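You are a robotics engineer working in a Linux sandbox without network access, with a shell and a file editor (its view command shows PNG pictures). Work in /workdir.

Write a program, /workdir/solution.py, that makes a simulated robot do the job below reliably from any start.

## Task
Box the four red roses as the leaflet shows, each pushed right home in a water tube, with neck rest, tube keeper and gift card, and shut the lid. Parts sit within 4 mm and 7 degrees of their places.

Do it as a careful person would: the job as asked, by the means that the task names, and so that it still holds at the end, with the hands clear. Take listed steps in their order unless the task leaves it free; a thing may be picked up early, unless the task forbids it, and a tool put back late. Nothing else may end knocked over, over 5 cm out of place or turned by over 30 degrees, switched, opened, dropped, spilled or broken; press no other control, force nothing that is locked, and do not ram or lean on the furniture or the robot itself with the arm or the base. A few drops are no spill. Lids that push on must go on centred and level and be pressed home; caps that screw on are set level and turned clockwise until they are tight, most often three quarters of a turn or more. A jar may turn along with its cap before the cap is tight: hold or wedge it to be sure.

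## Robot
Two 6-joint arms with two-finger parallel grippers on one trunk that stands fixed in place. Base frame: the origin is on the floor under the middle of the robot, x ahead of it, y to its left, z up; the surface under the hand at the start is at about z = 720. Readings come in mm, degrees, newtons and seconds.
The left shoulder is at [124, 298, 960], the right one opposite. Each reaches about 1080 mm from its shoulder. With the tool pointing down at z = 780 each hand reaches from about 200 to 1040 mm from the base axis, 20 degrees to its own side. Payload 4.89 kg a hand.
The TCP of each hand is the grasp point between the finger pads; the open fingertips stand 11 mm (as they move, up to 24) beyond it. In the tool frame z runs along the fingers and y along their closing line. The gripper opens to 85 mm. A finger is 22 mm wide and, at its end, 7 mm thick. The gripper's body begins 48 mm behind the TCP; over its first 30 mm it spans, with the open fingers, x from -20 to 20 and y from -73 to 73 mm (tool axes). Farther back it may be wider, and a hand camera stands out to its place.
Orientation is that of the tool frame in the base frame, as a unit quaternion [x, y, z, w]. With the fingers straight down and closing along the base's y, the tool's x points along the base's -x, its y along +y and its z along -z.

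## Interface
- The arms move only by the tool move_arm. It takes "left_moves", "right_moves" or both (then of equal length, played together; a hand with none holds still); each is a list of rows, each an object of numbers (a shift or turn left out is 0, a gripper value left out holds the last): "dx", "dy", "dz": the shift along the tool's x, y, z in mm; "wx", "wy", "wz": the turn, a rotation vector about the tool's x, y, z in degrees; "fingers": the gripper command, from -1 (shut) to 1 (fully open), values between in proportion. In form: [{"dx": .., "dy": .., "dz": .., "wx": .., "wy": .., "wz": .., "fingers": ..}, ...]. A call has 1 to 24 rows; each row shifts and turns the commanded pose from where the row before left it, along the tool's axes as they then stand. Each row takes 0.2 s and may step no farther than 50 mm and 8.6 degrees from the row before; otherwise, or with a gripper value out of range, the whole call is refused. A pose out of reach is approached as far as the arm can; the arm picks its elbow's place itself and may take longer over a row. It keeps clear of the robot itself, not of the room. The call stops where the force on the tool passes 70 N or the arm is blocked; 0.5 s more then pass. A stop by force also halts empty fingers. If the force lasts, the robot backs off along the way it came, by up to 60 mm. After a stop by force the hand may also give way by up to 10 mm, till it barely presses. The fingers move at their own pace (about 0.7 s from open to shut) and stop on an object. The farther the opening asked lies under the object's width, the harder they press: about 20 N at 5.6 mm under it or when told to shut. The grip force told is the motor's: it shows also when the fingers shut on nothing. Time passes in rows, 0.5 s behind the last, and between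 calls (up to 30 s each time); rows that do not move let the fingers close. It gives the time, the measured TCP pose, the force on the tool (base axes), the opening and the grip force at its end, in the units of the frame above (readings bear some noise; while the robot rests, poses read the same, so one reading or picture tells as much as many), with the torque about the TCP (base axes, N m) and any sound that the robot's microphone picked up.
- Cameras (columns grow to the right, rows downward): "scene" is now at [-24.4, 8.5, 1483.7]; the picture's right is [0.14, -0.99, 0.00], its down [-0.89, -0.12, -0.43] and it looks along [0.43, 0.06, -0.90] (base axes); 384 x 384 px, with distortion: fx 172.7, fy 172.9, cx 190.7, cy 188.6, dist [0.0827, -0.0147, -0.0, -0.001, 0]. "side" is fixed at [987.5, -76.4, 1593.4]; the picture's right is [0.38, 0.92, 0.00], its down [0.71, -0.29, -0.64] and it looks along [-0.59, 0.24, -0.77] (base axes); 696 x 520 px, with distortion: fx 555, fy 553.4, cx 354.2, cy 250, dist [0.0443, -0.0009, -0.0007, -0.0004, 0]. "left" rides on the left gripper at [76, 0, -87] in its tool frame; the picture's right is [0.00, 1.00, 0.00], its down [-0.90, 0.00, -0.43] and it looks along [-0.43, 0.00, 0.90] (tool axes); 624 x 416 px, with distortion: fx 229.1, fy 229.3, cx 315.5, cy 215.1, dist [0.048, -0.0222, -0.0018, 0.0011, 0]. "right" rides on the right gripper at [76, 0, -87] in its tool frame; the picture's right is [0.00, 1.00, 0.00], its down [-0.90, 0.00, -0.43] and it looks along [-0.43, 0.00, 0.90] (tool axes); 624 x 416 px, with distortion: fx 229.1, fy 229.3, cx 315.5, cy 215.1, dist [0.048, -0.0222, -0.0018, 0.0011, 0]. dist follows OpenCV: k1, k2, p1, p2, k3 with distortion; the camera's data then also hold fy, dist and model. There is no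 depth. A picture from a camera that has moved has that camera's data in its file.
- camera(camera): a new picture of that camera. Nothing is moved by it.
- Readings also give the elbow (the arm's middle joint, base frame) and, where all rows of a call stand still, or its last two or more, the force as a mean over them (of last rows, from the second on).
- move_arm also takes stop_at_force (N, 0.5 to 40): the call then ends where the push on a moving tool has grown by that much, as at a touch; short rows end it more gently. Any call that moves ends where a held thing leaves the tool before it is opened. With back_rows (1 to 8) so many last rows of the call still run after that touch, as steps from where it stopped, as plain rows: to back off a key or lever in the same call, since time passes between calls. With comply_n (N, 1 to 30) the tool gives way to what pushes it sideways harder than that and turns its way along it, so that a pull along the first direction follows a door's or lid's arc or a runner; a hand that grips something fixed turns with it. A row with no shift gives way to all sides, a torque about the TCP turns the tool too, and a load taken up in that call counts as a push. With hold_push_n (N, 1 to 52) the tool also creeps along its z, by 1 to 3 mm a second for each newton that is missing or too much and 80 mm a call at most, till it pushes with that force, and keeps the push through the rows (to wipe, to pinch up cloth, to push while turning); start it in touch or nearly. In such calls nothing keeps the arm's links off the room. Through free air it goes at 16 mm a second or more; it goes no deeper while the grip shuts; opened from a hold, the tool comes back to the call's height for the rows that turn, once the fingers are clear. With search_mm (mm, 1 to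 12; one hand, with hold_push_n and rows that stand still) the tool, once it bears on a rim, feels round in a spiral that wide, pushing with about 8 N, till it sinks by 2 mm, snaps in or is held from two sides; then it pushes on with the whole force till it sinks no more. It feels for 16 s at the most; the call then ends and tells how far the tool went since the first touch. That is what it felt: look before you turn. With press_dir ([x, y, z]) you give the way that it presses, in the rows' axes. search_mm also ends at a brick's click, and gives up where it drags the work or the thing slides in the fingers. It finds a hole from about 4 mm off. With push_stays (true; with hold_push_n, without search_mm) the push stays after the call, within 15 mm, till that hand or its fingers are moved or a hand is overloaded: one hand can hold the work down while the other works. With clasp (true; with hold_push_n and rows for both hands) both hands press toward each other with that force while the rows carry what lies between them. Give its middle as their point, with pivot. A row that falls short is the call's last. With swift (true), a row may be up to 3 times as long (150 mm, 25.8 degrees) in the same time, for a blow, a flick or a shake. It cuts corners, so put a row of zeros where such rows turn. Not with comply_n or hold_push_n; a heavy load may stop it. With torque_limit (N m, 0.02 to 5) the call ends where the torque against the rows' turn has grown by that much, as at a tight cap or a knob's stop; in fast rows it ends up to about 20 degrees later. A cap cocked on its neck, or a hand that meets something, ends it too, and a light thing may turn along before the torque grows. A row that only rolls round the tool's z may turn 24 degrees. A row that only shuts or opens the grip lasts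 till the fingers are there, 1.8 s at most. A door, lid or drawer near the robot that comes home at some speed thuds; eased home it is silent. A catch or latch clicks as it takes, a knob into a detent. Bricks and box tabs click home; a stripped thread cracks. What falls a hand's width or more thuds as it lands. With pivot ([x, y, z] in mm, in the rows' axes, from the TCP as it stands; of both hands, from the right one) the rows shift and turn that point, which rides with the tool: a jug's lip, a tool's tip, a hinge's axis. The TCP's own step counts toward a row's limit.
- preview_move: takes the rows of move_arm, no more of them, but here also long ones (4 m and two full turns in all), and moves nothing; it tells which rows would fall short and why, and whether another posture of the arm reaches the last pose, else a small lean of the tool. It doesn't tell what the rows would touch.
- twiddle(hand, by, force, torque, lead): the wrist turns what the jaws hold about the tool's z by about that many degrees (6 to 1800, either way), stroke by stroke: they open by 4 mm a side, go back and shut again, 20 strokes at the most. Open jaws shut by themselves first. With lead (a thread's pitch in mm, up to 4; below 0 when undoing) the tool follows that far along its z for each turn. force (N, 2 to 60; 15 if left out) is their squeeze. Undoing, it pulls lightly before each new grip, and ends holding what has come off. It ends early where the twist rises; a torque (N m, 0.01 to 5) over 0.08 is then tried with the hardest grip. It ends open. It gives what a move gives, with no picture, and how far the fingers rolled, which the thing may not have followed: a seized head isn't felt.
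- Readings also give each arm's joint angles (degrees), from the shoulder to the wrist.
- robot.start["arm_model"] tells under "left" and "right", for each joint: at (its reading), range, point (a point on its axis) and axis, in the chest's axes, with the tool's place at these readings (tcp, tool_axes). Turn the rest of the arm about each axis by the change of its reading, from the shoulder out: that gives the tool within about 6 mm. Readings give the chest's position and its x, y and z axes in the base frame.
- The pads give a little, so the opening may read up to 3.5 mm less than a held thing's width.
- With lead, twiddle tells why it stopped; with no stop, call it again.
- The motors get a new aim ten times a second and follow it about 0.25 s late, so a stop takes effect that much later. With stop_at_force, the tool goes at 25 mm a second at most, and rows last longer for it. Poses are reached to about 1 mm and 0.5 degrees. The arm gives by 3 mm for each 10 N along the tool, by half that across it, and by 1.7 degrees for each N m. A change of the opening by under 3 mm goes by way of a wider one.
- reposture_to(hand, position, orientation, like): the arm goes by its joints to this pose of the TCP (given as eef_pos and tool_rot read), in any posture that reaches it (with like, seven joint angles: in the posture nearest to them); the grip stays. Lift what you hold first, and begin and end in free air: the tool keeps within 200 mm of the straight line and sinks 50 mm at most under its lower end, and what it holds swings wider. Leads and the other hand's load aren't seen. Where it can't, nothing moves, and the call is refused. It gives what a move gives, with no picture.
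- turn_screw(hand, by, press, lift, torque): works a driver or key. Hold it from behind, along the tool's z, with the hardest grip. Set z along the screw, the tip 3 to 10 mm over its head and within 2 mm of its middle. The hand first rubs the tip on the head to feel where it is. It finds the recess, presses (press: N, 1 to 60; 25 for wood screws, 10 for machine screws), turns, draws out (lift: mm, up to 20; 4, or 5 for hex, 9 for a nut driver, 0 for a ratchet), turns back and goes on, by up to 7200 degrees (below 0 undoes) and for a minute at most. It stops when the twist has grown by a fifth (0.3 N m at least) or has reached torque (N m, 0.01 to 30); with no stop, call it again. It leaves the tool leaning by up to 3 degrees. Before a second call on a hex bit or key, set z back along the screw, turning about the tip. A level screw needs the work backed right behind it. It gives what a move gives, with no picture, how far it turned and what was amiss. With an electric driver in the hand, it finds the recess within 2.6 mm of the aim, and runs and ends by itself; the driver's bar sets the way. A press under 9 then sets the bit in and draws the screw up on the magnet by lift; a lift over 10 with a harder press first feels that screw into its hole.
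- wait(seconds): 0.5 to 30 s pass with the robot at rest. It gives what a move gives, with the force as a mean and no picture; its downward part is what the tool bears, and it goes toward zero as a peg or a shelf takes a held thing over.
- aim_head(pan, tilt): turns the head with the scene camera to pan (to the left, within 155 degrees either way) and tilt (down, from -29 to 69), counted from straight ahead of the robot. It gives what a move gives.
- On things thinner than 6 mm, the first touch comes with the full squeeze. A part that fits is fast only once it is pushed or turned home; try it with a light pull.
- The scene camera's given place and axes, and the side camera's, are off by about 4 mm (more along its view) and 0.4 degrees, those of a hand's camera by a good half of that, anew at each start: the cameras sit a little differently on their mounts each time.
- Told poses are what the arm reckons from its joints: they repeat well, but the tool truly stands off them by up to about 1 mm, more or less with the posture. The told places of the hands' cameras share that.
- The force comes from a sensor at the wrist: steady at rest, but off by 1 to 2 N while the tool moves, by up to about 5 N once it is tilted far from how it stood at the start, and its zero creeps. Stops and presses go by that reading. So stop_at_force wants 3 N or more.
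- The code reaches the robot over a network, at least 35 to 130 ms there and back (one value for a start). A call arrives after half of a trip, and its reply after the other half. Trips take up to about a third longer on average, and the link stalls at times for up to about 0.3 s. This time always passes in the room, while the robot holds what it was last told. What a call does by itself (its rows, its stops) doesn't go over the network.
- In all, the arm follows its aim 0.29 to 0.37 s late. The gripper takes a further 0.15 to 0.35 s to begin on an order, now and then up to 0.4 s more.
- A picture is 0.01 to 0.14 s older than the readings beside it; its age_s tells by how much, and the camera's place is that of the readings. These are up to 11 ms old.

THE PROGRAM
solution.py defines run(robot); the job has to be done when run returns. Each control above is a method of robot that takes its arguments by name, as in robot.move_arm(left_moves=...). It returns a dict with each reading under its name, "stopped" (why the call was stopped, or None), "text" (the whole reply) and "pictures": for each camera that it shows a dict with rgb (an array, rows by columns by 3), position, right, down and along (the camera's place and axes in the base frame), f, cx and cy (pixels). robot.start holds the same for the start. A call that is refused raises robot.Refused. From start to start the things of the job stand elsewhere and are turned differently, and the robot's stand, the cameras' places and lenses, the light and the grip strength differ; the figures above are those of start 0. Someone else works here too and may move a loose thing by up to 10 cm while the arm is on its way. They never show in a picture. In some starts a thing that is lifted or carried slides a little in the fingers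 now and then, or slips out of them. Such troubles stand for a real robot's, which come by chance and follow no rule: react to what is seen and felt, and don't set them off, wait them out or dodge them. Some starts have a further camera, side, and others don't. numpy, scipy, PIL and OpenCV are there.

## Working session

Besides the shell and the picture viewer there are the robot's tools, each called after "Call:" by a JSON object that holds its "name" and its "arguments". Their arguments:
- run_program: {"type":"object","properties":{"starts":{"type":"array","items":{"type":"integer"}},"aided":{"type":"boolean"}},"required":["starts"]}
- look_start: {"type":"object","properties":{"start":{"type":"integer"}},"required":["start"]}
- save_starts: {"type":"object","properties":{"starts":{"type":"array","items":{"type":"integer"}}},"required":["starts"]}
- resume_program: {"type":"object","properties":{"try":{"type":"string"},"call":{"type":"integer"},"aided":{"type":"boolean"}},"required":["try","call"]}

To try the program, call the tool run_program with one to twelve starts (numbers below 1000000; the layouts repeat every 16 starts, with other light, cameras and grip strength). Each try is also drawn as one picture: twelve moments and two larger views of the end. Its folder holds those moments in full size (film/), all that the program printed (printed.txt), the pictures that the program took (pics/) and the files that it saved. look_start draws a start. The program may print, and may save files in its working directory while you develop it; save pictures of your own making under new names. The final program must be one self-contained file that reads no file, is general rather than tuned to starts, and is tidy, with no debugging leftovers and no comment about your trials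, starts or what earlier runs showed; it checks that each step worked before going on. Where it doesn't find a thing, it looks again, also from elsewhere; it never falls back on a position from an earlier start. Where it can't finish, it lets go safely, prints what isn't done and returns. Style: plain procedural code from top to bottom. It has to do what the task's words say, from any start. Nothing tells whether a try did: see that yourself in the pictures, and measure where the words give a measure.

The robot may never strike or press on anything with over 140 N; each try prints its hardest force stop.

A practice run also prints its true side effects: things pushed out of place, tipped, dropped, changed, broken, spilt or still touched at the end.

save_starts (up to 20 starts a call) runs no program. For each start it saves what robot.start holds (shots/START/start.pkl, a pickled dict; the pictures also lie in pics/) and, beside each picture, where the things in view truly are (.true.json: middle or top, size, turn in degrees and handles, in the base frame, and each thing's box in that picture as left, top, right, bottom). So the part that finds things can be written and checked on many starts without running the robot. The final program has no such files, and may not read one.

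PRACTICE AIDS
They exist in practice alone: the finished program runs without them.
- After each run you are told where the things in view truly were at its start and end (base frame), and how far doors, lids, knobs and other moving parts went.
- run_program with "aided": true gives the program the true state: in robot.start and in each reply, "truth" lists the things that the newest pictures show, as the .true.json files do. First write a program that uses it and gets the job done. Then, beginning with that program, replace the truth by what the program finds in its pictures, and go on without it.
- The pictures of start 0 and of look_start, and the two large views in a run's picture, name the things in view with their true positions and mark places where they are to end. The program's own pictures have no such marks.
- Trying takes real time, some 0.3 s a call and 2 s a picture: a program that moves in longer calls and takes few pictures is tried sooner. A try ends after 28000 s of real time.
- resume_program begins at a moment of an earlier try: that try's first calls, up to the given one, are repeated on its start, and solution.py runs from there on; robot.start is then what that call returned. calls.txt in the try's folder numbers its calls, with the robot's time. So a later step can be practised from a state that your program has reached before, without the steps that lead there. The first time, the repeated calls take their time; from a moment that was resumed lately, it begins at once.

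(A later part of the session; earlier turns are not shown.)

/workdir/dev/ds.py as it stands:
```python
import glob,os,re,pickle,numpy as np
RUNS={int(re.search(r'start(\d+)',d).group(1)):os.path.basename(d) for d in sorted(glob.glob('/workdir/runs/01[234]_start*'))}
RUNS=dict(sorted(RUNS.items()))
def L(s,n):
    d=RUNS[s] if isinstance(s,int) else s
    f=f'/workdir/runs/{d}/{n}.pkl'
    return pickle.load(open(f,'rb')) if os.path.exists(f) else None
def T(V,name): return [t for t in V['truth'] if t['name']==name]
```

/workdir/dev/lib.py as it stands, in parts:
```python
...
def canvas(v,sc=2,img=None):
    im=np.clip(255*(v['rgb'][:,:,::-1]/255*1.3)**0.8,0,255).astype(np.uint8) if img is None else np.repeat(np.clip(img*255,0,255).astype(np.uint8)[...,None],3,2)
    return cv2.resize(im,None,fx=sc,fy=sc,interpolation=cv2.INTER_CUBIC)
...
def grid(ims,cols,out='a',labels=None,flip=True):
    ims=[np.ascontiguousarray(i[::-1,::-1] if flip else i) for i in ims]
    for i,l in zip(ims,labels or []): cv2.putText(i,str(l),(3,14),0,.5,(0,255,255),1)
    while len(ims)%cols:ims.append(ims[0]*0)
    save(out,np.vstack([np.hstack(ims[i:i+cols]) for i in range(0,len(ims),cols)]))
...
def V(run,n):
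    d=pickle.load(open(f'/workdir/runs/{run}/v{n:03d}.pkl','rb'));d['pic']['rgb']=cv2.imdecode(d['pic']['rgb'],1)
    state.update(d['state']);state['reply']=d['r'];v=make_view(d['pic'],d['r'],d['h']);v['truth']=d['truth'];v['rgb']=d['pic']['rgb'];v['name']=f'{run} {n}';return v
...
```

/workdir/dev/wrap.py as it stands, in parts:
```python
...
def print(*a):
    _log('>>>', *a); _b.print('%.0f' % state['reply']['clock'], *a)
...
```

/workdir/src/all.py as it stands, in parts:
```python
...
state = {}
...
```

Call:
{"name": "run_program", "arguments": {"starts": [1068,2069,3070,4071,5072,6073,7074,8075,9076,10077,11078,12079], "aided": true}}

```text
start 1068: the program ran to its end; ended at 2312 s after 1889 calls; force stops 0; side effects: none; picture: runs/036_start1068/film.png
truly, at the start (base frame, mm): long rose box middle [405.0, 67.0, 752.0], turned -94.0 degrees; neck rest middle [208.0, 168.0, 745.0], turned -94.0 degrees; tube keeper middle [243.0, 165.0, 753.0], turned -94.0 degrees; gift card middle [243.0, -12.0, 753.0], turned -122.0 degrees; water tube middle [299.0, 307.0, 766.0], turned -89.0 degrees; water tube middle [345.0, 308.0, 766.0], turned -89.0 degrees; water tube middle [391.0, 309.0, 766.0], turned -89.0 degrees; water tube middle [437.0, 309.0, 766.0], turned -89.0 degrees; long red rose middle [382.0, -164.0, 733.0], turned 0.0 degrees; short red rose middle [347.0, -207.0, 734.0], turned 0.0 degrees; long red rose middle [382.0, -250.0, 733.0], turned 0.0 degrees; short red rose middle [347.0, -293.0, 734.0], turned 0.0 degrees; rose box lid middle [522.0, 59.0, 863.0], turned to 112.0 degrees (shut 0.0, open 112.0); rose box leaflet middle [705.0, 74.0, 853.0], turned -95.0 degrees; tube rack middle [368.0, 308.0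, 738.0], turned -89.0 degrees; satin reel middle [880.0, 305.0, 733.0], turned 180.0 degrees
truly, at the end (base frame, mm): long rose box middle [405.0, 67.0, 752.0], turned -94.0 degrees; neck rest middle [208.0, 168.0, 745.0], turned -94.0 degrees; tube keeper middle [243.0, 165.0, 753.0], turned -94.0 degrees; gift card middle [243.0, -12.0, 753.0], turned -122.0 degrees; water tube middle [299.0, 307.0, 766.0], turned -89.0 degrees; water tube middle [345.0, 308.0, 766.0], turned -89.0 degrees; water tube middle [391.0, 309.0, 766.0], turned -89.0 degrees; water tube middle [437.0, 309.0, 766.0], turned -89.0 degrees; long red rose middle [382.0, -164.0, 733.0], turned 0.0 degrees; short red rose middle [347.0, -207.0, 734.0], turned 0.0 degrees; long red rose middle [382.0, -250.0, 733.0], turned 0.0 degrees; short red rose middle [347.0, -293.0, 734.0], turned 0.0 degrees; rose box lid middle [522.0, 59.0, 863.0], turned to 112.0 degrees (shut 0.0, open 112.0); rose box leaflet middle [705.0, 74.0, 853.0], turned -95.0 degrees; card holder middle [246.0, -14.0, 728.0], turned -122.0 degrees; slotted block middle [225.0, 166.0, 729.0], turned -94.0 degrees
truly, parts that move: rose box lid turns from 0 (shut) to 112 (open) degrees: 112 at the start, 112 to 112 on the way, 112 at the end
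56 gift card: it has moved.
452 gift card: it is not in sight.
647 gift card: it is not in sight.
744 gift card: the fingers did not close on it.
931 gift card: it is not in sight.
1121 gift card: it is not in sight.
1320 gift card: it is not in sight.
1509 gift card: it is not in sight.
1549 gift card: the fingers did not close on it.
1936 gift card: it is not in sight.
2145 gift card: it is not in sight.
2307 gift card: it is not in sight.
2312 Not done: gift card, neck rest, rose 1, rose 2, rose 3, rose 4, tube keeper, lid

start 2069: the program ran to its end; ended at 607 s after 404 calls; force stops 0; side effects: none; picture: runs/036_start2069/film.png
truly, at the start (base frame, mm): long rose box middle [401.0, 111.0, 752.0], turned -90.0 degrees; neck rest middle [235.0, 224.0, 745.0], turned -87.0 degrees; tube keeper middle [271.0, 225.0, 753.0], turned -87.0 degrees; gift card middle [241.0, -31.0, 753.0], turned -97.0 degrees; water tube middle [328.0, 352.0, 766.0], turned -88.0 degrees; water tube middle [374.0, 354.0, 766.0], turned -88.0 degrees; water tube middle [420.0, 355.0, 766.0], turned -88.0 degrees; water tube middle [466.0, 357.0, 766.0], turned -88.0 degrees; long red rose middle [382.0, -114.0, 733.0], turned 0.0 degrees; short red rose middle [347.0, -157.0, 734.0], turned 0.0 degrees; long red rose middle [382.0, -200.0, 733.0], turned 0.0 degrees; short red rose middle [347.0, -243.0, 734.0], turned 0.0 degrees; rose box lid middle [518.0, 112.0, 863.0], turned to 112.0 degrees (shut 0.0, open 112.0); rose box leaflet middle [616.0, 180.0, 853.0], turned -91.0 degrees; tube rack middle [397.0, 355.0, 738.0], turned -88.0 degrees; satin reel middle [880.0, 355.0, 733.0], turned 180.0 degrees
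truly, at the end (base frame, mm): long rose box middle [400.0, 111.0, 752.0], turned -90.0 degrees; neck rest middle [400.0, 100.0, 743.0], turned -180.0 degrees; tube keeper middle [399.0, 257.0, 751.0], turned -180.0 degrees; gift card middle [320.0, 153.0, 751.0], turned -90.0 degrees; water tube middle [449.0, 249.0, 750.0], turned -179.0 degrees; water tube middle [416.0, 251.0, 752.0], turned -179.0 degrees; water tube middle [382.0, 248.0, 750.0], turned -180.0 degrees; water tube middle [348.0, 248.0, 752.0], turned -179.0 degrees; long red rose middle [349.0, 108.0, 750.0], turned 177.0 degrees; short red rose middle [383.0, 143.0, 750.0], turned 3.0 degrees; long red rose middle [417.0, 110.0, 750.0], turned 18.0 degrees; short red rose middle [450.0, 143.0, 750.0], turned 1.0 degrees; rose box lid middle [399.0, 111.0, 786.0], turned to -0.0 degrees (shut 0.0, open 112.0); slotted block middle [253.0, 224.0, 729.0], turned -87.0 degrees; card holder middle [243.0, -32.0, 728.0], turned -96.0 degrees; tube rack middle [397.0, 355.0, 738.0], turned -88.0 degrees
truly, parts that move: rose box lid turns from 0 (shut) to 112 (open) degrees: 112 at the start, -0 to 112 on the way, -0 at the end
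607 The roses are boxed and the lid is shut.

start 3070: the program ran to its end; ended at 1029 s after 738 calls; force stops 0; side effects: none; picture: runs/036_start3070/film.png
truly, at the start (base frame, mm): long rose box middle [477.0, -23.0, 752.0], turned -91.0 degrees; neck rest middle [266.0, 17.0, 745.0], turned -94.0 degrees; tube keeper middle [302.0, 15.0, 753.0], turned -94.0 degrees; gift card middle [335.0, -131.0, 753.0], turned -83.0 degrees; water tube middle [330.0, 232.0, 758.0], turned 166.0 degrees; water tube middle [441.0, 220.0, 766.0], turned -92.0 degrees; water tube middle [487.0, 218.0, 766.0], turned -92.0 degrees; water tube middle [533.0, 217.0, 766.0], turned -92.0 degrees; long red rose middle [432.0, -264.0, 733.0], turned 0.0 degrees; short red rose middle [397.0, -307.0, 734.0], turned 0.0 degrees; long red rose middle [432.0, -350.0, 733.0], turned 0.0 degrees; short red rose middle [397.0, -393.0, 734.0], turned 0.0 degrees; rose box lid middle [595.0, -25.0, 863.0], turned to 112.0 degrees (shut 0.0, open 112.0); tube rack middle [464.0, 219.0, 738.0], turned -92.0 degrees; rose box leaflet middle [748.0, -93.0, 853.0], turned -95.0 degrees; satin reel middle [930.0, 205.0, 733.0], turned -180.0 degrees
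truly, at the end (base frame, mm): long rose box middle [477.0, -23.0, 752.0], turned -91.0 degrees; neck rest middle [477.0, -35.0, 743.0], turned 179.0 degrees; tube keeper middle [480.0, 122.0, 751.0], turned 179.0 degrees; gift card middle [401.0, 21.0, 751.0], turned -91.0 degrees; water tube middle [529.0, 113.0, 750.0], turned -1.0 degrees; water tube middle [496.0, 115.0, 752.0], turned 180.0 degrees; water tube middle [461.0, 117.0, 750.0], turned 179.0 degrees; water tube middle [428.0, 117.0, 752.0], turned 180.0 degrees; long red rose middle [425.0, -24.0, 750.0], turned 176.0 degrees; short red rose middle [460.0, 11.0, 750.0], turned -1.0 degrees; long red rose middle [494.0, -25.0, 750.0], turned 34.0 degrees; short red rose middle [528.0, 7.0, 750.0], turned -1.0 degrees; rose box lid middle [475.0, -23.0, 786.0], turned to -0.0 degrees (shut 0.0, open 112.0); slotted block middle [284.0, 16.0, 729.0], turned -94.0 degrees; card holder middle [337.0, -130.0, 728.0], turned -82.0 degrees; tube rack middle [465.0, 219.0, 738.0], turned -92.0 degrees
truly, parts that move: rose box lid turns from 0 (shut) to 112 (open) degrees: 112 at the start, -0 to 112 on the way, -0 at the end
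415 rose 3: it does not settle in its lane.
579 rose 3: it does not settle in its lane.
746 rose 3: it does not settle in its lane.
1028 The roses are boxed and the lid is shut.

start 4071: the program ran to its end; ended at 592 s after 407 calls; force stops 0; side effects: none; picture: runs/036_start4071/film.png
truly, at the start (base frame, mm): long rose box middle [461.0, 58.0, 752.0], turned -90.0 degrees; neck rest middle [273.0, 115.0, 745.0], turned -95.0 degrees; tube keeper middle [308.0, 112.0, 753.0], turned -95.0 degrees; gift card middle [303.0, -31.0, 753.0], turned -105.0 degrees; water tube middle [361.0, 304.0, 766.0], turned -85.0 degrees; water tube middle [407.0, 307.0, 766.0], turned -85.0 degrees; water tube middle [453.0, 311.0, 766.0], turned -85.0 degrees; water tube middle [499.0, 314.0, 766.0], turned -85.0 degrees; long red rose middle [382.0, -164.0, 733.0], turned 0.0 degrees; short red rose middle [347.0, -207.0, 734.0], turned 0.0 degrees; long red rose middle [382.0, -250.0, 733.0], turned 0.0 degrees; short red rose middle [347.0, -293.0, 734.0], turned 0.0 degrees; rose box lid middle [578.0, 59.0, 863.0], turned to 112.0 degrees (shut 0.0, open 112.0); rose box leaflet middle [706.0, 70.0, 853.0], turned -86.0 degrees; tube rack middle [430.0, 309.0, 738.0], turned -85.0 degrees; satin reel middle [880.0, 305.0, 733.0], turned 180.0 degrees
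truly, at the end (base frame, mm): long rose box middle [459.0, 59.0, 752.0], turned -90.0 degrees; neck rest middle [459.0, 47.0, 743.0], turned 180.0 degrees; tube keeper middle [459.0, 204.0, 751.0], turned 180.0 degrees; gift card middle [381.0, 101.0, 751.0], turned -90.0 degrees; water tube middle [511.0, 196.0, 750.0], turned 180.0 degrees; water tube middle [477.0, 196.0, 752.0], turned -180.0 degrees; water tube middle [442.0, 196.0, 750.0], turned -180.0 degrees; water tube middle [409.0, 197.0, 752.0], turned 180.0 degrees; long red rose middle [407.0, 57.0, 750.0], turned 176.0 degrees; short red rose middle [442.0, 90.0, 750.0], turned 0.0 degrees; long red rose middle [477.0, 56.0, 750.0], turned 20.0 degrees; short red rose middle [511.0, 90.0, 750.0], turned 0.0 degrees; rose box lid middle [458.0, 59.0, 786.0], turned to -0.0 degrees (shut 0.0, open 112.0); slotted block middle [290.0, 114.0, 729.0], turned -95.0 degrees; card holder middle [306.0, -31.0, 728.0], turned -105.0 degrees; tube rack middle [431.0, 310.0, 738.0], turned -85.0 degrees
truly, parts that move: rose box lid turns from 0 (shut) to 112 (open) degrees: 112 at the start, -0 to 112 on the way, -0 at the end
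592 The roses are boxed and the lid is shut.

start 5072: the program ran to its end; ended at 991 s after 678 calls; force stops 0; side effects: none; picture: runs/036_start5072/film.png
truly, at the start (base frame, mm): long rose box middle [368.0, 111.0, 752.0], turned -91.0 degrees; neck rest middle [187.0, 182.0, 745.0], turned -99.0 degrees; tube keeper middle [222.0, 177.0, 753.0], turned -99.0 degrees; gift card middle [182.0, 23.0, 753.0], turned -81.0 degrees; water tube middle [264.0, 358.0, 766.0], turned -83.0 degrees; water tube middle [310.0, 363.0, 766.0], turned -83.0 degrees; water tube middle [356.0, 368.0, 766.0], turned -83.0 degrees; water tube middle [401.0, 373.0, 766.0], turned -83.0 degrees; long red rose middle [332.0, -114.0, 733.0], turned 0.0 degrees; short red rose middle [297.0, -157.0, 734.0], turned 0.0 degrees; long red rose middle [332.0, -200.0, 733.0], turned 0.0 degrees; short red rose middle [297.0, -243.0, 734.0], turned 0.0 degrees; tube rack middle [333.0, 366.0, 738.0], turned -83.0 degrees; rose box lid middle [486.0, 109.0, 863.0], turned to 112.0 degrees (shut 0.0, open 112.0); rose box leaflet middle [638.0, 80.0, 853.0], turned -95.0 degrees; satin reel middle [830.0, 355.0, 733.0], turned -180.0 degrees
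truly, at the end (base frame, mm): long rose box middle [368.0, 113.0, 752.0], turned -91.0 degrees; neck rest middle [368.0, 100.0, 743.0], turned 179.0 degrees; tube keeper middle [372.0, 257.0, 751.0], turned 179.0 degrees; gift card middle [290.0, 158.0, 751.0], turned -92.0 degrees; water tube middle [423.0, 249.0, 750.0], turned 179.0 degrees; water tube middle [390.0, 250.0, 752.0], turned 179.0 degrees; water tube middle [355.0, 251.0, 750.0], turned 179.0 degrees; water tube middle [322.0, 252.0, 752.0], turned 179.0 degrees; long red rose middle [318.0, 112.0, 750.0], turned 174.0 degrees; short red rose middle [352.0, 146.0, 750.0], turned 0.0 degrees; long red rose middle [386.0, 109.0, 750.0], turned 28.0 degrees; short red rose middle [421.0, 143.0, 750.0], turned -1.0 degrees; rose box lid middle [367.0, 113.0, 786.0], turned to -0.0 degrees (shut 0.0, open 112.0); slotted block middle [228.0, 178.0, 729.0], turned -99.0 degrees; card holder middle [208.0, 24.0, 728.0], turned -81.0 degrees; tube rack middle [331.0, 366.0, 738.0], turned -83.0 degrees
truly, parts that move: rose box lid turns from 0 (shut) to 112 (open) degrees: 112 at the start, -0 to 112 on the way, -0 at the end
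230 rose 1: it slipped out of the fingers.
417 rose 2: it has slid in the fingers.
709 rose 4: it has slid in the fingers.
991 The roses are boxed and the lid is shut.

start 6073: the program ran to its end; ended at 570 s after 393 calls; force stops 0; side effects: none; picture: runs/036_start6073/film.png
truly, at the start (base frame, mm): long rose box middle [446.0, 21.0, 752.0], turned -94.0 degrees; neck rest middle [252.0, 192.0, 745.0], turned -91.0 degrees; tube keeper middle [288.0, 192.0, 753.0], turned -91.0 degrees; gift card middle [246.0, -77.0, 753.0], turned -108.0 degrees; water tube middle [351.0, 257.0, 766.0], turned -85.0 degrees; water tube middle [397.0, 261.0, 766.0], turned -85.0 degrees; water tube middle [443.0, 265.0, 766.0], turned -85.0 degrees; water tube middle [528.0, 250.0, 758.0], turned -158.0 degrees; long red rose middle [382.0, -214.0, 733.0], turned 0.0 degrees; short red rose middle [347.0, -257.0, 734.0], turned 0.0 degrees; long red rose middle [382.0, -300.0, 733.0], turned 0.0 degrees; short red rose middle [346.0, -343.0, 734.0], turned 0.0 degrees; rose box lid middle [563.0, 12.0, 863.0], turned to 112.0 degrees (shut 0.0, open 112.0); rose box leaflet middle [697.0, -58.0, 853.0], turned -87.0 degrees; tube rack middle [420.0, 263.0, 738.0], turned -85.0 degrees; satin reel middle [880.0, 255.0, 733.0], turned 180.0 degrees
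truly, at the end (base frame, mm): long rose box middle [445.0, 21.0, 752.0], turned -94.0 degrees; neck rest middle [444.0, 9.0, 743.0], turned 175.0 degrees; tube keeper middle [456.0, 165.0, 751.0], turned 175.0 degrees; gift card middle [369.0, 69.0, 751.0], turned -95.0 degrees; water tube middle [507.0, 155.0, 750.0], turned 175.0 degrees; water tube middle [473.0, 157.0, 752.0], turned 176.0 degrees; water tube middle [438.0, 160.0, 750.0], turned 175.0 degrees; water tube middle [404.0, 162.0, 752.0], turned -5.0 degrees; long red rose middle [394.0, 21.0, 750.0], turned 175.0 degrees; short red rose middle [430.0, 55.0, 750.0], turned -5.0 degrees; long red rose middle [461.0, 17.0, 750.0], turned 16.0 degrees; short red rose middle [499.0, 50.0, 750.0], turned -5.0 degrees; rose box lid middle [444.0, 21.0, 786.0], turned to -0.0 degrees (shut 0.0, open 112.0); card holder middle [248.0, -78.0, 728.0], turned -108.0 degrees; slotted block middle [270.0, 192.0, 729.0], turned -91.0 degrees; tube rack middle [419.0, 262.0, 738.0], turned -85.0 degrees
truly, parts that move: rose box lid turns from 0 (shut) to 112 (open) degrees: 112 at the start, -0 to 112 on the way, -0 at the end
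570 The roses are boxed and the lid is shut.

start 7074: the program ran to its end; ended at 580 s after 397 calls; force stops 0; side effects: none; picture: runs/036_start7074/film.png
truly, at the start (base frame, mm): long rose box middle [528.0, 11.0, 752.0], turned -88.0 degrees; neck rest middle [324.0, 166.0, 745.0], turned -101.0 degrees; tube keeper middle [359.0, 159.0, 753.0], turned -101.0 degrees; gift card middle [318.0, -49.0, 753.0], turned -96.0 degrees; water tube middle [443.0, 270.0, 766.0], turned -98.0 degrees; water tube middle [488.0, 264.0, 766.0], turned -98.0 degrees; water tube middle [534.0, 257.0, 766.0], turned -98.0 degrees; water tube middle [580.0, 251.0, 766.0], turned -98.0 degrees; long red rose middle [482.0, -214.0, 733.0], turned 0.0 degrees; short red rose middle [447.0, -257.0, 734.0], turned 0.0 degrees; long red rose middle [482.0, -300.0, 733.0], turned 0.0 degrees; short red rose middle [446.0, -343.0, 734.0], turned 0.0 degrees; rose box leaflet middle [793.0, -121.0, 853.0], turned -92.0 degrees; rose box lid middle [646.0, 15.0, 863.0], turned to 112.0 degrees (shut 0.0, open 112.0); tube rack middle [511.0, 260.0, 738.0], turned -98.0 degrees; satin reel middle [980.0, 255.0, 733.0], turned 180.0 degrees
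truly, at the end (base frame, mm): long rose box middle [527.0, 11.0, 752.0], turned -88.0 degrees; neck rest middle [528.0, 0.0, 743.0], turned -178.0 degrees; tube keeper middle [523.0, 157.0, 751.0], turned -178.0 degrees; gift card middle [448.0, 52.0, 751.0], turned -88.0 degrees; water tube middle [575.0, 151.0, 750.0], turned -178.0 degrees; water tube middle [541.0, 150.0, 752.0], turned -178.0 degrees; water tube middle [506.0, 148.0, 750.0], turned -178.0 degrees; water tube middle [473.0, 149.0, 752.0], turned -178.0 degrees; long red rose middle [476.0, 9.0, 750.0], turned 178.0 degrees; short red rose middle [509.0, 43.0, 750.0], turned 4.0 degrees; long red rose middle [545.0, 10.0, 750.0], turned 35.0 degrees; short red rose middle [578.0, 45.0, 750.0], turned 2.0 degrees; rose box lid middle [526.0, 11.0, 786.0], turned to -0.0 degrees (shut 0.0, open 112.0); card holder middle [321.0, -50.0, 728.0], turned -96.0 degrees; slotted block middle [341.0, 163.0, 729.0], turned -101.0 degrees; tube rack middle [511.0, 260.0, 738.0], turned -98.0 degrees
truly, parts that move: rose box lid turns from 0 (shut) to 112 (open) degrees: 112 at the start, -0 to 112 on the way, -0 at the end
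580 The roses are boxed and the lid is shut.

start 8075: the program ran to its end; ended at 1537 s after 992 calls; force stops 0; side effects: none; picture: runs/036_start8075/film.png
truly, at the start (base frame, mm): long rose box middle [510.0, 18.0, 752.0], turned -90.0 degrees; neck rest middle [337.0, 132.0, 745.0], turned -96.0 degrees; tube keeper middle [373.0, 128.0, 753.0], turned -96.0 degrees; gift card middle [339.0, -116.0, 753.0], turned -117.0 degrees; water tube middle [426.0, 265.0, 766.0], turned -94.0 degrees; water tube middle [472.0, 262.0, 766.0], turned -94.0 degrees; water tube middle [518.0, 259.0, 766.0], turned -94.0 degrees; water tube middle [563.0, 255.0, 766.0], turned -94.0 degrees; long red rose middle [482.0, -214.0, 733.0], turned 0.0 degrees; short red rose middle [447.0, -257.0, 734.0], turned 0.0 degrees; long red rose middle [482.0, -300.0, 733.0], turned 0.0 degrees; short red rose middle [446.0, -343.0, 734.0], turned 0.0 degrees; rose box lid middle [627.0, 18.0, 863.0], turned to 112.0 degrees (shut 0.0, open 112.0); tube rack middle [495.0, 260.0, 738.0], turned -94.0 degrees; rose box leaflet middle [754.0, 73.0, 853.0], turned -86.0 degrees; card holder middle [342.0, -118.0, 728.0], turned -117.0 degrees
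truly, at the end (base frame, mm): long rose box middle [510.0, 18.0, 752.0], turned -90.0 degrees; neck rest middle [511.0, 6.0, 743.0], turned -180.0 degrees; tube keeper middle [373.0, 128.0, 753.0], turned -96.0 degrees; gift card middle [431.0, 59.0, 751.0], turned -90.0 degrees; water tube middle [562.0, 154.0, 750.0], turned -180.0 degrees; water tube middle [528.0, 156.0, 753.0], turned -179.0 degrees; water tube middle [493.0, 155.0, 750.0], turned -179.0 degrees; water tube middle [565.0, 256.0, 766.0], turned -94.0 degrees; long red rose middle [458.0, -188.0, 733.0], turned -13.0 degrees; short red rose middle [495.0, 49.0, 750.0], turned 6.0 degrees; long red rose middle [527.0, 16.0, 750.0], turned 129.0 degrees; short red rose middle [563.0, 49.0, 750.0], turned 0.0 degrees; card holder middle [342.0, -117.0, 728.0], turned -116.0 degrees; rose box lid middle [628.0, 18.0, 863.0], turned to 112.0 degrees (shut 0.0, open 112.0); slotted block middle [355.0, 130.0, 729.0], turned -96.0 degrees
truly, parts that move: rose box lid turns from 0 (shut) to 112 (open) degrees: 112 at the start, 112 to 112 on the way, 112 at the end
271 rose 2: it has slid in the fingers.
572 rose 4: it slipped out of the fingers.
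668 rose 4: the fingers met something.
760 rose 4: the fingers met something.
828 rose 4: the fingers met something.
922 rose 4: the fingers met something.
1016 rose 4: the fingers met something.
1085 rose 4: the fingers met something.
1182 rose 4: the fingers met something.
1276 rose 4: the fingers met something.
1344 rose 4: the fingers met something.
1438 rose 4: the fingers met something.
1531 rose 4: the fingers met something.
1537 Not done: rose 4, tube keeper, lid

start 9076: the program ran to its end; ended at 847 s after 546 calls; force stops 0; side effects: none; picture: runs/036_start9076/film.png
truly, at the start (base frame, mm): long rose box middle [516.0, -84.0, 752.0], turned -93.0 degrees; neck rest middle [337.0, 3.0, 745.0], turned -94.0 degrees; tube keeper middle [373.0, 0.0, 753.0], turned -94.0 degrees; gift card middle [326.0, -205.0, 753.0], turned -85.0 degrees; water tube middle [287.0, 156.0, 766.0], turned -85.0 degrees; water tube middle [333.0, 160.0, 766.0], turned -85.0 degrees; water tube middle [379.0, 165.0, 766.0], turned -85.0 degrees; water tube middle [425.0, 169.0, 766.0], turned -85.0 degrees; long red rose middle [432.0, -314.0, 733.0], turned 0.0 degrees; short red rose middle [397.0, -357.0, 734.0], turned 0.0 degrees; long red rose middle [432.0, -400.0, 733.0], turned 0.0 degrees; short red rose middle [397.0, -443.0, 734.0], turned 0.0 degrees; rose box lid middle [634.0, -90.0, 863.0], turned to 112.0 degrees (shut 0.0, open 112.0); rose box leaflet middle [732.0, -185.0, 853.0], turned -90.0 degrees; card holder middle [330.0, -204.0, 728.0], turned -85.0 degrees; slotted block middle [355.0, 1.0, 729.0], turned -94.0 degrees
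truly, at the end (base frame, mm): long rose box middle [516.0, -84.0, 752.0], turned -93.0 degrees; neck rest middle [516.0, -96.0, 743.0], turned -3.0 degrees; tube keeper middle [524.0, 61.0, 751.0], turned 177.0 degrees; gift card middle [440.0, -37.0, 751.0], turned -93.0 degrees; water tube middle [575.0, 52.0, 750.0], turned 177.0 degrees; water tube middle [541.0, 54.0, 752.0], turned 177.0 degrees; water tube middle [506.0, 56.0, 750.0], turned 177.0 degrees; water tube middle [472.0, 58.0, 752.0], turned 178.0 degrees; long red rose middle [466.0, -83.0, 750.0], turned 174.0 degrees; short red rose middle [501.0, -50.0, 750.0], turned -3.0 degrees; long red rose middle [533.0, -87.0, 750.0], turned 135.0 degrees; short red rose middle [570.0, -54.0, 750.0], turned -3.0 degrees; rose box lid middle [515.0, -84.0, 786.0], turned to -0.0 degrees (shut 0.0, open 112.0); slotted block middle [351.0, 2.0, 729.0], turned -94.0 degrees; card holder middle [329.0, -204.0, 728.0], turned -85.0 degrees; tube rack middle [355.0, 162.0, 738.0], turned -85.0 degrees
truly, parts that move: rose box lid turns from 0 (shut) to 112 (open) degrees: 112 at the start, -0 to 112 on the way, -0 at the end
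112 neck rest: it slipped out of the fingers.
218 neck rest: it slipped out of the fingers.
847 The roses are boxed and the lid is shut.

start 10077: the program ran to its end; ended at 815 s after 539 calls; force stops 0; side effects: none; picture: runs/036_start10077/film.png
truly, at the start (base frame, mm): long rose box middle [421.0, -31.0, 752.0], turned -87.0 degrees; neck rest middle [251.0, 66.0, 745.0], turned -93.0 degrees; tube keeper middle [287.0, 64.0, 753.0], turned -93.0 degrees; gift card middle [246.0, -168.0, 753.0], turned -112.0 degrees; water tube middle [372.0, 229.0, 766.0], turned -95.0 degrees; water tube middle [418.0, 225.0, 766.0], turned -95.0 degrees; water tube middle [464.0, 221.0, 766.0], turned -95.0 degrees; water tube middle [510.0, 216.0, 766.0], turned -95.0 degrees; long red rose middle [332.0, -264.0, 733.0], turned 0.0 degrees; short red rose middle [297.0, -307.0, 734.0], turned 0.0 degrees; long red rose middle [332.0, -350.0, 733.0], turned 0.0 degrees; short red rose middle [296.0, -393.0, 734.0], turned 0.0 degrees; rose box lid middle [538.0, -24.0, 863.0], turned to 112.0 degrees (shut 0.0, open 112.0); tube rack middle [441.0, 223.0, 738.0], turned -95.0 degrees; rose box leaflet middle [652.0, -132.0, 853.0], turned -86.0 degrees; satin reel middle [818.0, 115.0, 733.0], turned 180.0 degrees
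truly, at the end (base frame, mm): long rose box middle [418.0, -32.0, 752.0], turned -87.0 degrees; neck rest middle [419.0, -44.0, 743.0], turned -177.0 degrees; tube keeper middle [410.0, 113.0, 751.0], turned -177.0 degrees; gift card middle [337.0, 7.0, 751.0], turned -87.0 degrees; water tube middle [462.0, 110.0, 750.0], turned -177.0 degrees; water tube middle [427.0, 108.0, 752.0], turned -176.0 degrees; water tube middle [394.0, 107.0, 750.0], turned -177.0 degrees; water tube middle [360.0, 105.0, 752.0], turned -176.0 degrees; long red rose middle [368.0, -36.0, 750.0], turned 180.0 degrees; short red rose middle [399.0, 1.0, 750.0], turned 108.0 degrees; long red rose middle [436.0, -32.0, 750.0], turned 28.0 degrees; short red rose middle [468.0, 5.0, 750.0], turned 3.0 degrees; rose box lid middle [417.0, -32.0, 786.0], turned to -0.0 degrees (shut 0.0, open 112.0); slotted block middle [269.0, 65.0, 729.0], turned -93.0 degrees; card holder middle [249.0, -169.0, 728.0], turned -112.0 degrees; tube rack middle [441.0, 222.0, 738.0], turned -96.0 degrees
truly, parts that move: rose box lid turns from 0 (shut) to 112 (open) degrees: 112 at the start, -0 to 112 on the way, -0 at the end
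344 rose 3: it has slid in the fingers.
465 rose 3: it has slid in the fingers.
815 The roses are boxed and the lid is shut.

start 11078: the program ran to its end; ended at 604 s after 427 calls; force stops 0; side effects: none; picture: runs/036_start11078/film.png
truly, at the start (base frame, mm): long rose box middle [413.0, 109.0, 752.0], turned -91.0 degrees; neck rest middle [183.0, 238.0, 745.0], turned -91.0 degrees; tube keeper middle [219.0, 237.0, 753.0], turned -91.0 degrees; gift card middle [266.0, 88.0, 753.0], turned -98.0 degrees; water tube middle [291.0, 348.0, 766.0], turned -87.0 degrees; water tube middle [337.0, 350.0, 766.0], turned -87.0 degrees; water tube middle [383.0, 353.0, 766.0], turned -87.0 degrees; water tube middle [429.0, 356.0, 766.0], turned -87.0 degrees; long red rose middle [332.0, -114.0, 733.0], turned 0.0 degrees; short red rose middle [297.0, -157.0, 734.0], turned 0.0 degrees; long red rose middle [332.0, -200.0, 733.0], turned 0.0 degrees; short red rose middle [297.0, -243.0, 734.0], turned 0.0 degrees; rose box leaflet middle [659.0, -21.0, 853.0], turned -87.0 degrees; satin reel middle [830.0, 355.0, 733.0], turned -180.0 degrees; tube rack middle [360.0, 352.0, 738.0], turned -87.0 degrees; satin reel middle [818.0, 265.0, 733.0], turned -180.0 degrees
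truly, at the end (base frame, mm): long rose box middle [414.0, 110.0, 752.0], turned -91.0 degrees; neck rest middle [414.0, 98.0, 743.0], turned 179.0 degrees; tube keeper middle [416.0, 255.0, 751.0], turned 179.0 degrees; gift card middle [336.0, 153.0, 751.0], turned -91.0 degrees; water tube middle [467.0, 248.0, 750.0], turned 179.0 degrees; water tube middle [434.0, 248.0, 752.0], turned 179.0 degrees; water tube middle [399.0, 248.0, 750.0], turned 179.0 degrees; water tube middle [365.0, 249.0, 752.0], turned 179.0 degrees; long red rose middle [362.0, 109.0, 750.0], turned 175.0 degrees; short red rose middle [398.0, 142.0, 750.0], turned 0.0 degrees; long red rose middle [431.0, 107.0, 750.0], turned 41.0 degrees; short red rose middle [466.0, 142.0, 750.0], turned -1.0 degrees; rose box lid middle [413.0, 110.0, 786.0], turned to -0.0 degrees (shut 0.0, open 112.0); card holder middle [269.0, 87.0, 728.0], turned -98.0 degrees; slotted block middle [230.0, 237.0, 729.0], turned -91.0 degrees; tube rack middle [361.0, 352.0, 738.0], turned -87.0 degrees
truly, parts that move: rose box lid turns from 0 (shut) to 112 (open) degrees: 112 at the start, -0 to 112 on the way, -0 at the end
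604 The roses are boxed and the lid is shut.

start 12079: the program ran to its end; ended at 571 s after 373 calls; force stops 0; side effects: none; picture: runs/036_start12079/film.png
truly, at the start (base frame, mm): long rose box middle [514.0, 27.0, 752.0], turned -91.0 degrees; neck rest middle [337.0, 168.0, 745.0], turned -68.0 degrees; tube keeper middle [371.0, 181.0, 753.0], turned -68.0 degrees; gift card middle [312.0, -94.0, 753.0], turned -97.0 degrees; water tube middle [467.0, 280.0, 766.0], turned -91.0 degrees; water tube middle [513.0, 279.0, 766.0], turned -91.0 degrees; water tube middle [559.0, 278.0, 766.0], turned -91.0 degrees; water tube middle [605.0, 278.0, 766.0], turned -91.0 degrees; long red rose middle [482.0, -214.0, 733.0], turned 0.0 degrees; short red rose middle [447.0, -257.0, 734.0], turned 0.0 degrees; long red rose middle [482.0, -300.0, 733.0], turned 0.0 degrees; short red rose middle [446.0, -343.0, 734.0], turned 0.0 degrees; tube rack middle [536.0, 279.0, 738.0], turned -91.0 degrees; rose box lid middle [632.0, 25.0, 863.0], turned to 112.0 degrees (shut 0.0, open 112.0); slotted block middle [354.0, 175.0, 729.0], turned -68.0 degrees; rose box leaflet middle [783.0, -60.0, 853.0], turned -90.0 degrees
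truly, at the end (base frame, mm): long rose box middle [513.0, 27.0, 752.0], turned -91.0 degrees; neck rest middle [513.0, 15.0, 743.0], turned 179.0 degrees; tube keeper middle [516.0, 172.0, 751.0], turned 179.0 degrees; gift card middle [435.0, 71.0, 751.0], turned -91.0 degrees; water tube middle [568.0, 163.0, 750.0], turned 178.0 degrees; water tube middle [533.0, 165.0, 752.0], turned 179.0 degrees; water tube middle [499.0, 166.0, 750.0], turned 179.0 degrees; water tube middle [465.0, 167.0, 752.0], turned 179.0 degrees; long red rose middle [461.0, 26.0, 750.0], turned 176.0 degrees; short red rose middle [497.0, 60.0, 750.0], turned 177.0 degrees; long red rose middle [531.0, 24.0, 750.0], turned 18.0 degrees; short red rose middle [565.0, 57.0, 750.0], turned -2.0 degrees; rose box lid middle [512.0, 27.0, 786.0], turned to -0.0 degrees (shut 0.0, open 112.0); card holder middle [315.0, -94.0, 728.0], turned -97.0 degrees; slotted block middle [354.0, 175.0, 729.0], turned -68.0 degrees; tube rack middle [535.0, 278.0, 738.0], turned -91.0 degrees
truly, parts that move: rose box lid turns from 0 (shut) to 112 (open) degrees: 112 at the start, -0 to 112 on the way, -0 at the end
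571 The roses are boxed and the lid is shut.
```

```bash
cd /workdir && head -40 runs/036_start1068/out.txt | cut -c1-200; cd dev; python - <<'E'
from lib import *
run='036_start1068'
ims=[]
for n in (2,3,5,6):
    v=V(run,n);ims.append(canvas(v,1))
print(state['white'])
grid(ims,2,labels=(2,3,5,6))
E
```

```text
   0.0 ===== finding the box
   9.7 LOOK 1 find_box call 7
   9.7   fit find_box/fit_box q=0.92 d 1.8 3.4 0.0 a 4.2 @ 403.4 66.2 720.0
  17.6 LOOK 2 find_box call 11
  22.5 LOOK 3 find_box call 14
  27.4 LOOK 4 find_box call 17
  27.4   fit find_box/fit_mount q=0.91 d -1.1 1.7 0.0 a 0.1 @ 405.2 67.1 720.0
  27.4 ===== gift card
  36.0 LOOK 5 take_part/find_part call 22
  36.0   fit take_part/find_part/find_standing q=0.39 d -3.2 11.0 -1.7 a 7.2 @ 198.1 -66.6 753.0
  36.0   fit take_part/find_part/find_standing q=0.43 d 1.6 10.7 -1.7 a 4.7 @ 198.0 -73.7 753.0
  36.0   fit take_part/find_part/find_standing q=0.40 d -8.8 7.1 -1.1 a 3.9 @ 343.2 93.8 753.0
  36.0   fit take_part/find_part/find_standing q=0.56 d -8.4 9.2 -1.5 a 8.7 @ 468.2 -2.5 753.0
  36.0   fit take_part/find_part/find_standing q=0.60 d -6.4 8.7 -1.4 a 20.6 @ 467.9 -6.6 753.0
  41.4 LOOK 6 take_part/find_part call 25
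  46.8 LOOK 7 take_part/find_part call 28
  46.8   fit take_part/find_part/find_standing q=0.33 d -0.8 8.9 -1.4 a 3.5 @ 197.4 10.7 753.0
  46.8   fit take_part/find_part/find_standing q=0.47 d 4.0 9.6 -1.5 a 8.3 @ 197.4 4.0 753.0
  46.8   fit take_part/find_part/find_standing q=0.40 d 6.6 7.4 -1.2 a 15.5 @ 197.4 5.1 753.0
  46.8   fit take_part/find_part/find_standing q=0.32 d 10.3 -0.2 0.0 a 11.6 @ 397.3 205.3 753.0
  46.8   fit take_part/find_part/find_standing q=0.36 d 5.8 6.2 -1.0 a 8.4 @ 399.3 211.1 753.0
  46.8   fit take_part/find_part/find_standing q=0.35 d -2.7 -2.5 0.4 a 0.3 @ 387.5 213.4 753.0
  46.8   fit take_part/find_part/find_standing q=0.69 d 2.8 6.2 -1.0 a 2.5 @ 344.6 126.2 753.0
  46.8   fit take_part/find_part/find_standing q=0.67 d 1.7 6.7 -1.1 a 9.5 @ 344.6 125.9 753.0
  46.8   fit take_part/find_part/find_standing q=0.36 d 2.0 -1.6 0.3 a 0.3 @ 337.2 127.0 753.0
  55.8 LOOK 8 take_part/pinch_standing call 32
  55.8   fit take_part/pinch_standing q=0.33 d 7.0 -2.4 0.4 a 0.1 @ 341.6 119.5 753.0
  55.8 >>> gift card: it has moved.
  68.5 LOOK 9 seat/near_place/inspect call 40
  68.5   fit seat/near_place/inspect/box_stays/fit_box q=0.89 d -0.9 -0.1 0.0 a 0.1 @ 405.2 68.0 720.0
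  68.5   fit seat/near_place/inspect/box_stays/fit_box q=0.89 d -0.9 -0.1 0.0 a 0.1 @ 405.2 68.0 720.0
  68.5   fit seat/near_place q=0.00 d 0.0 0.0 0.0 a 0.0 @ 329.7 115.3 751.2
  68.5   fit seat/near_place q=0.06 d 0.0 -0.0 0.2 a 0.2 @ 329.7 115.3 763.4
  68.5   fit seat/near_place q=0.00 d 0.0 0.0 0.0 a 0.0 @ 329.7 115.3 775.2
  77.1 LOOK 10 take_fallen/find_tube call 45
  77.1   fit take_fallen/find_tube/find_tubes q=1.00 d -0.0 0.3 2.9 a 0.0 @ 298.2 306.6 738.5
  77.1   fit take_fallen/find_tube/find_tubes q=0.98 d 0.0 0.2 -2.1 a 0.0 @ 438.3 308.9 738.5
  77.1   fit take_fallen/find_tube/find_tubes q=1.00 d -0.0 0.3 0.9 a 0.0 @ 344.9 307.4 738.5
  77.1   fit take_fallen/find_tube/find_tubes q=1.00 d -0.0 0.1 0.1 a 0.0 @ 391.1 308.0 738.5
  85.1 LOOK 11 take_fallen/near_place/inspect call 50
{'right': array([1.  , 0.99, 0.83], dtype=float32)}
```

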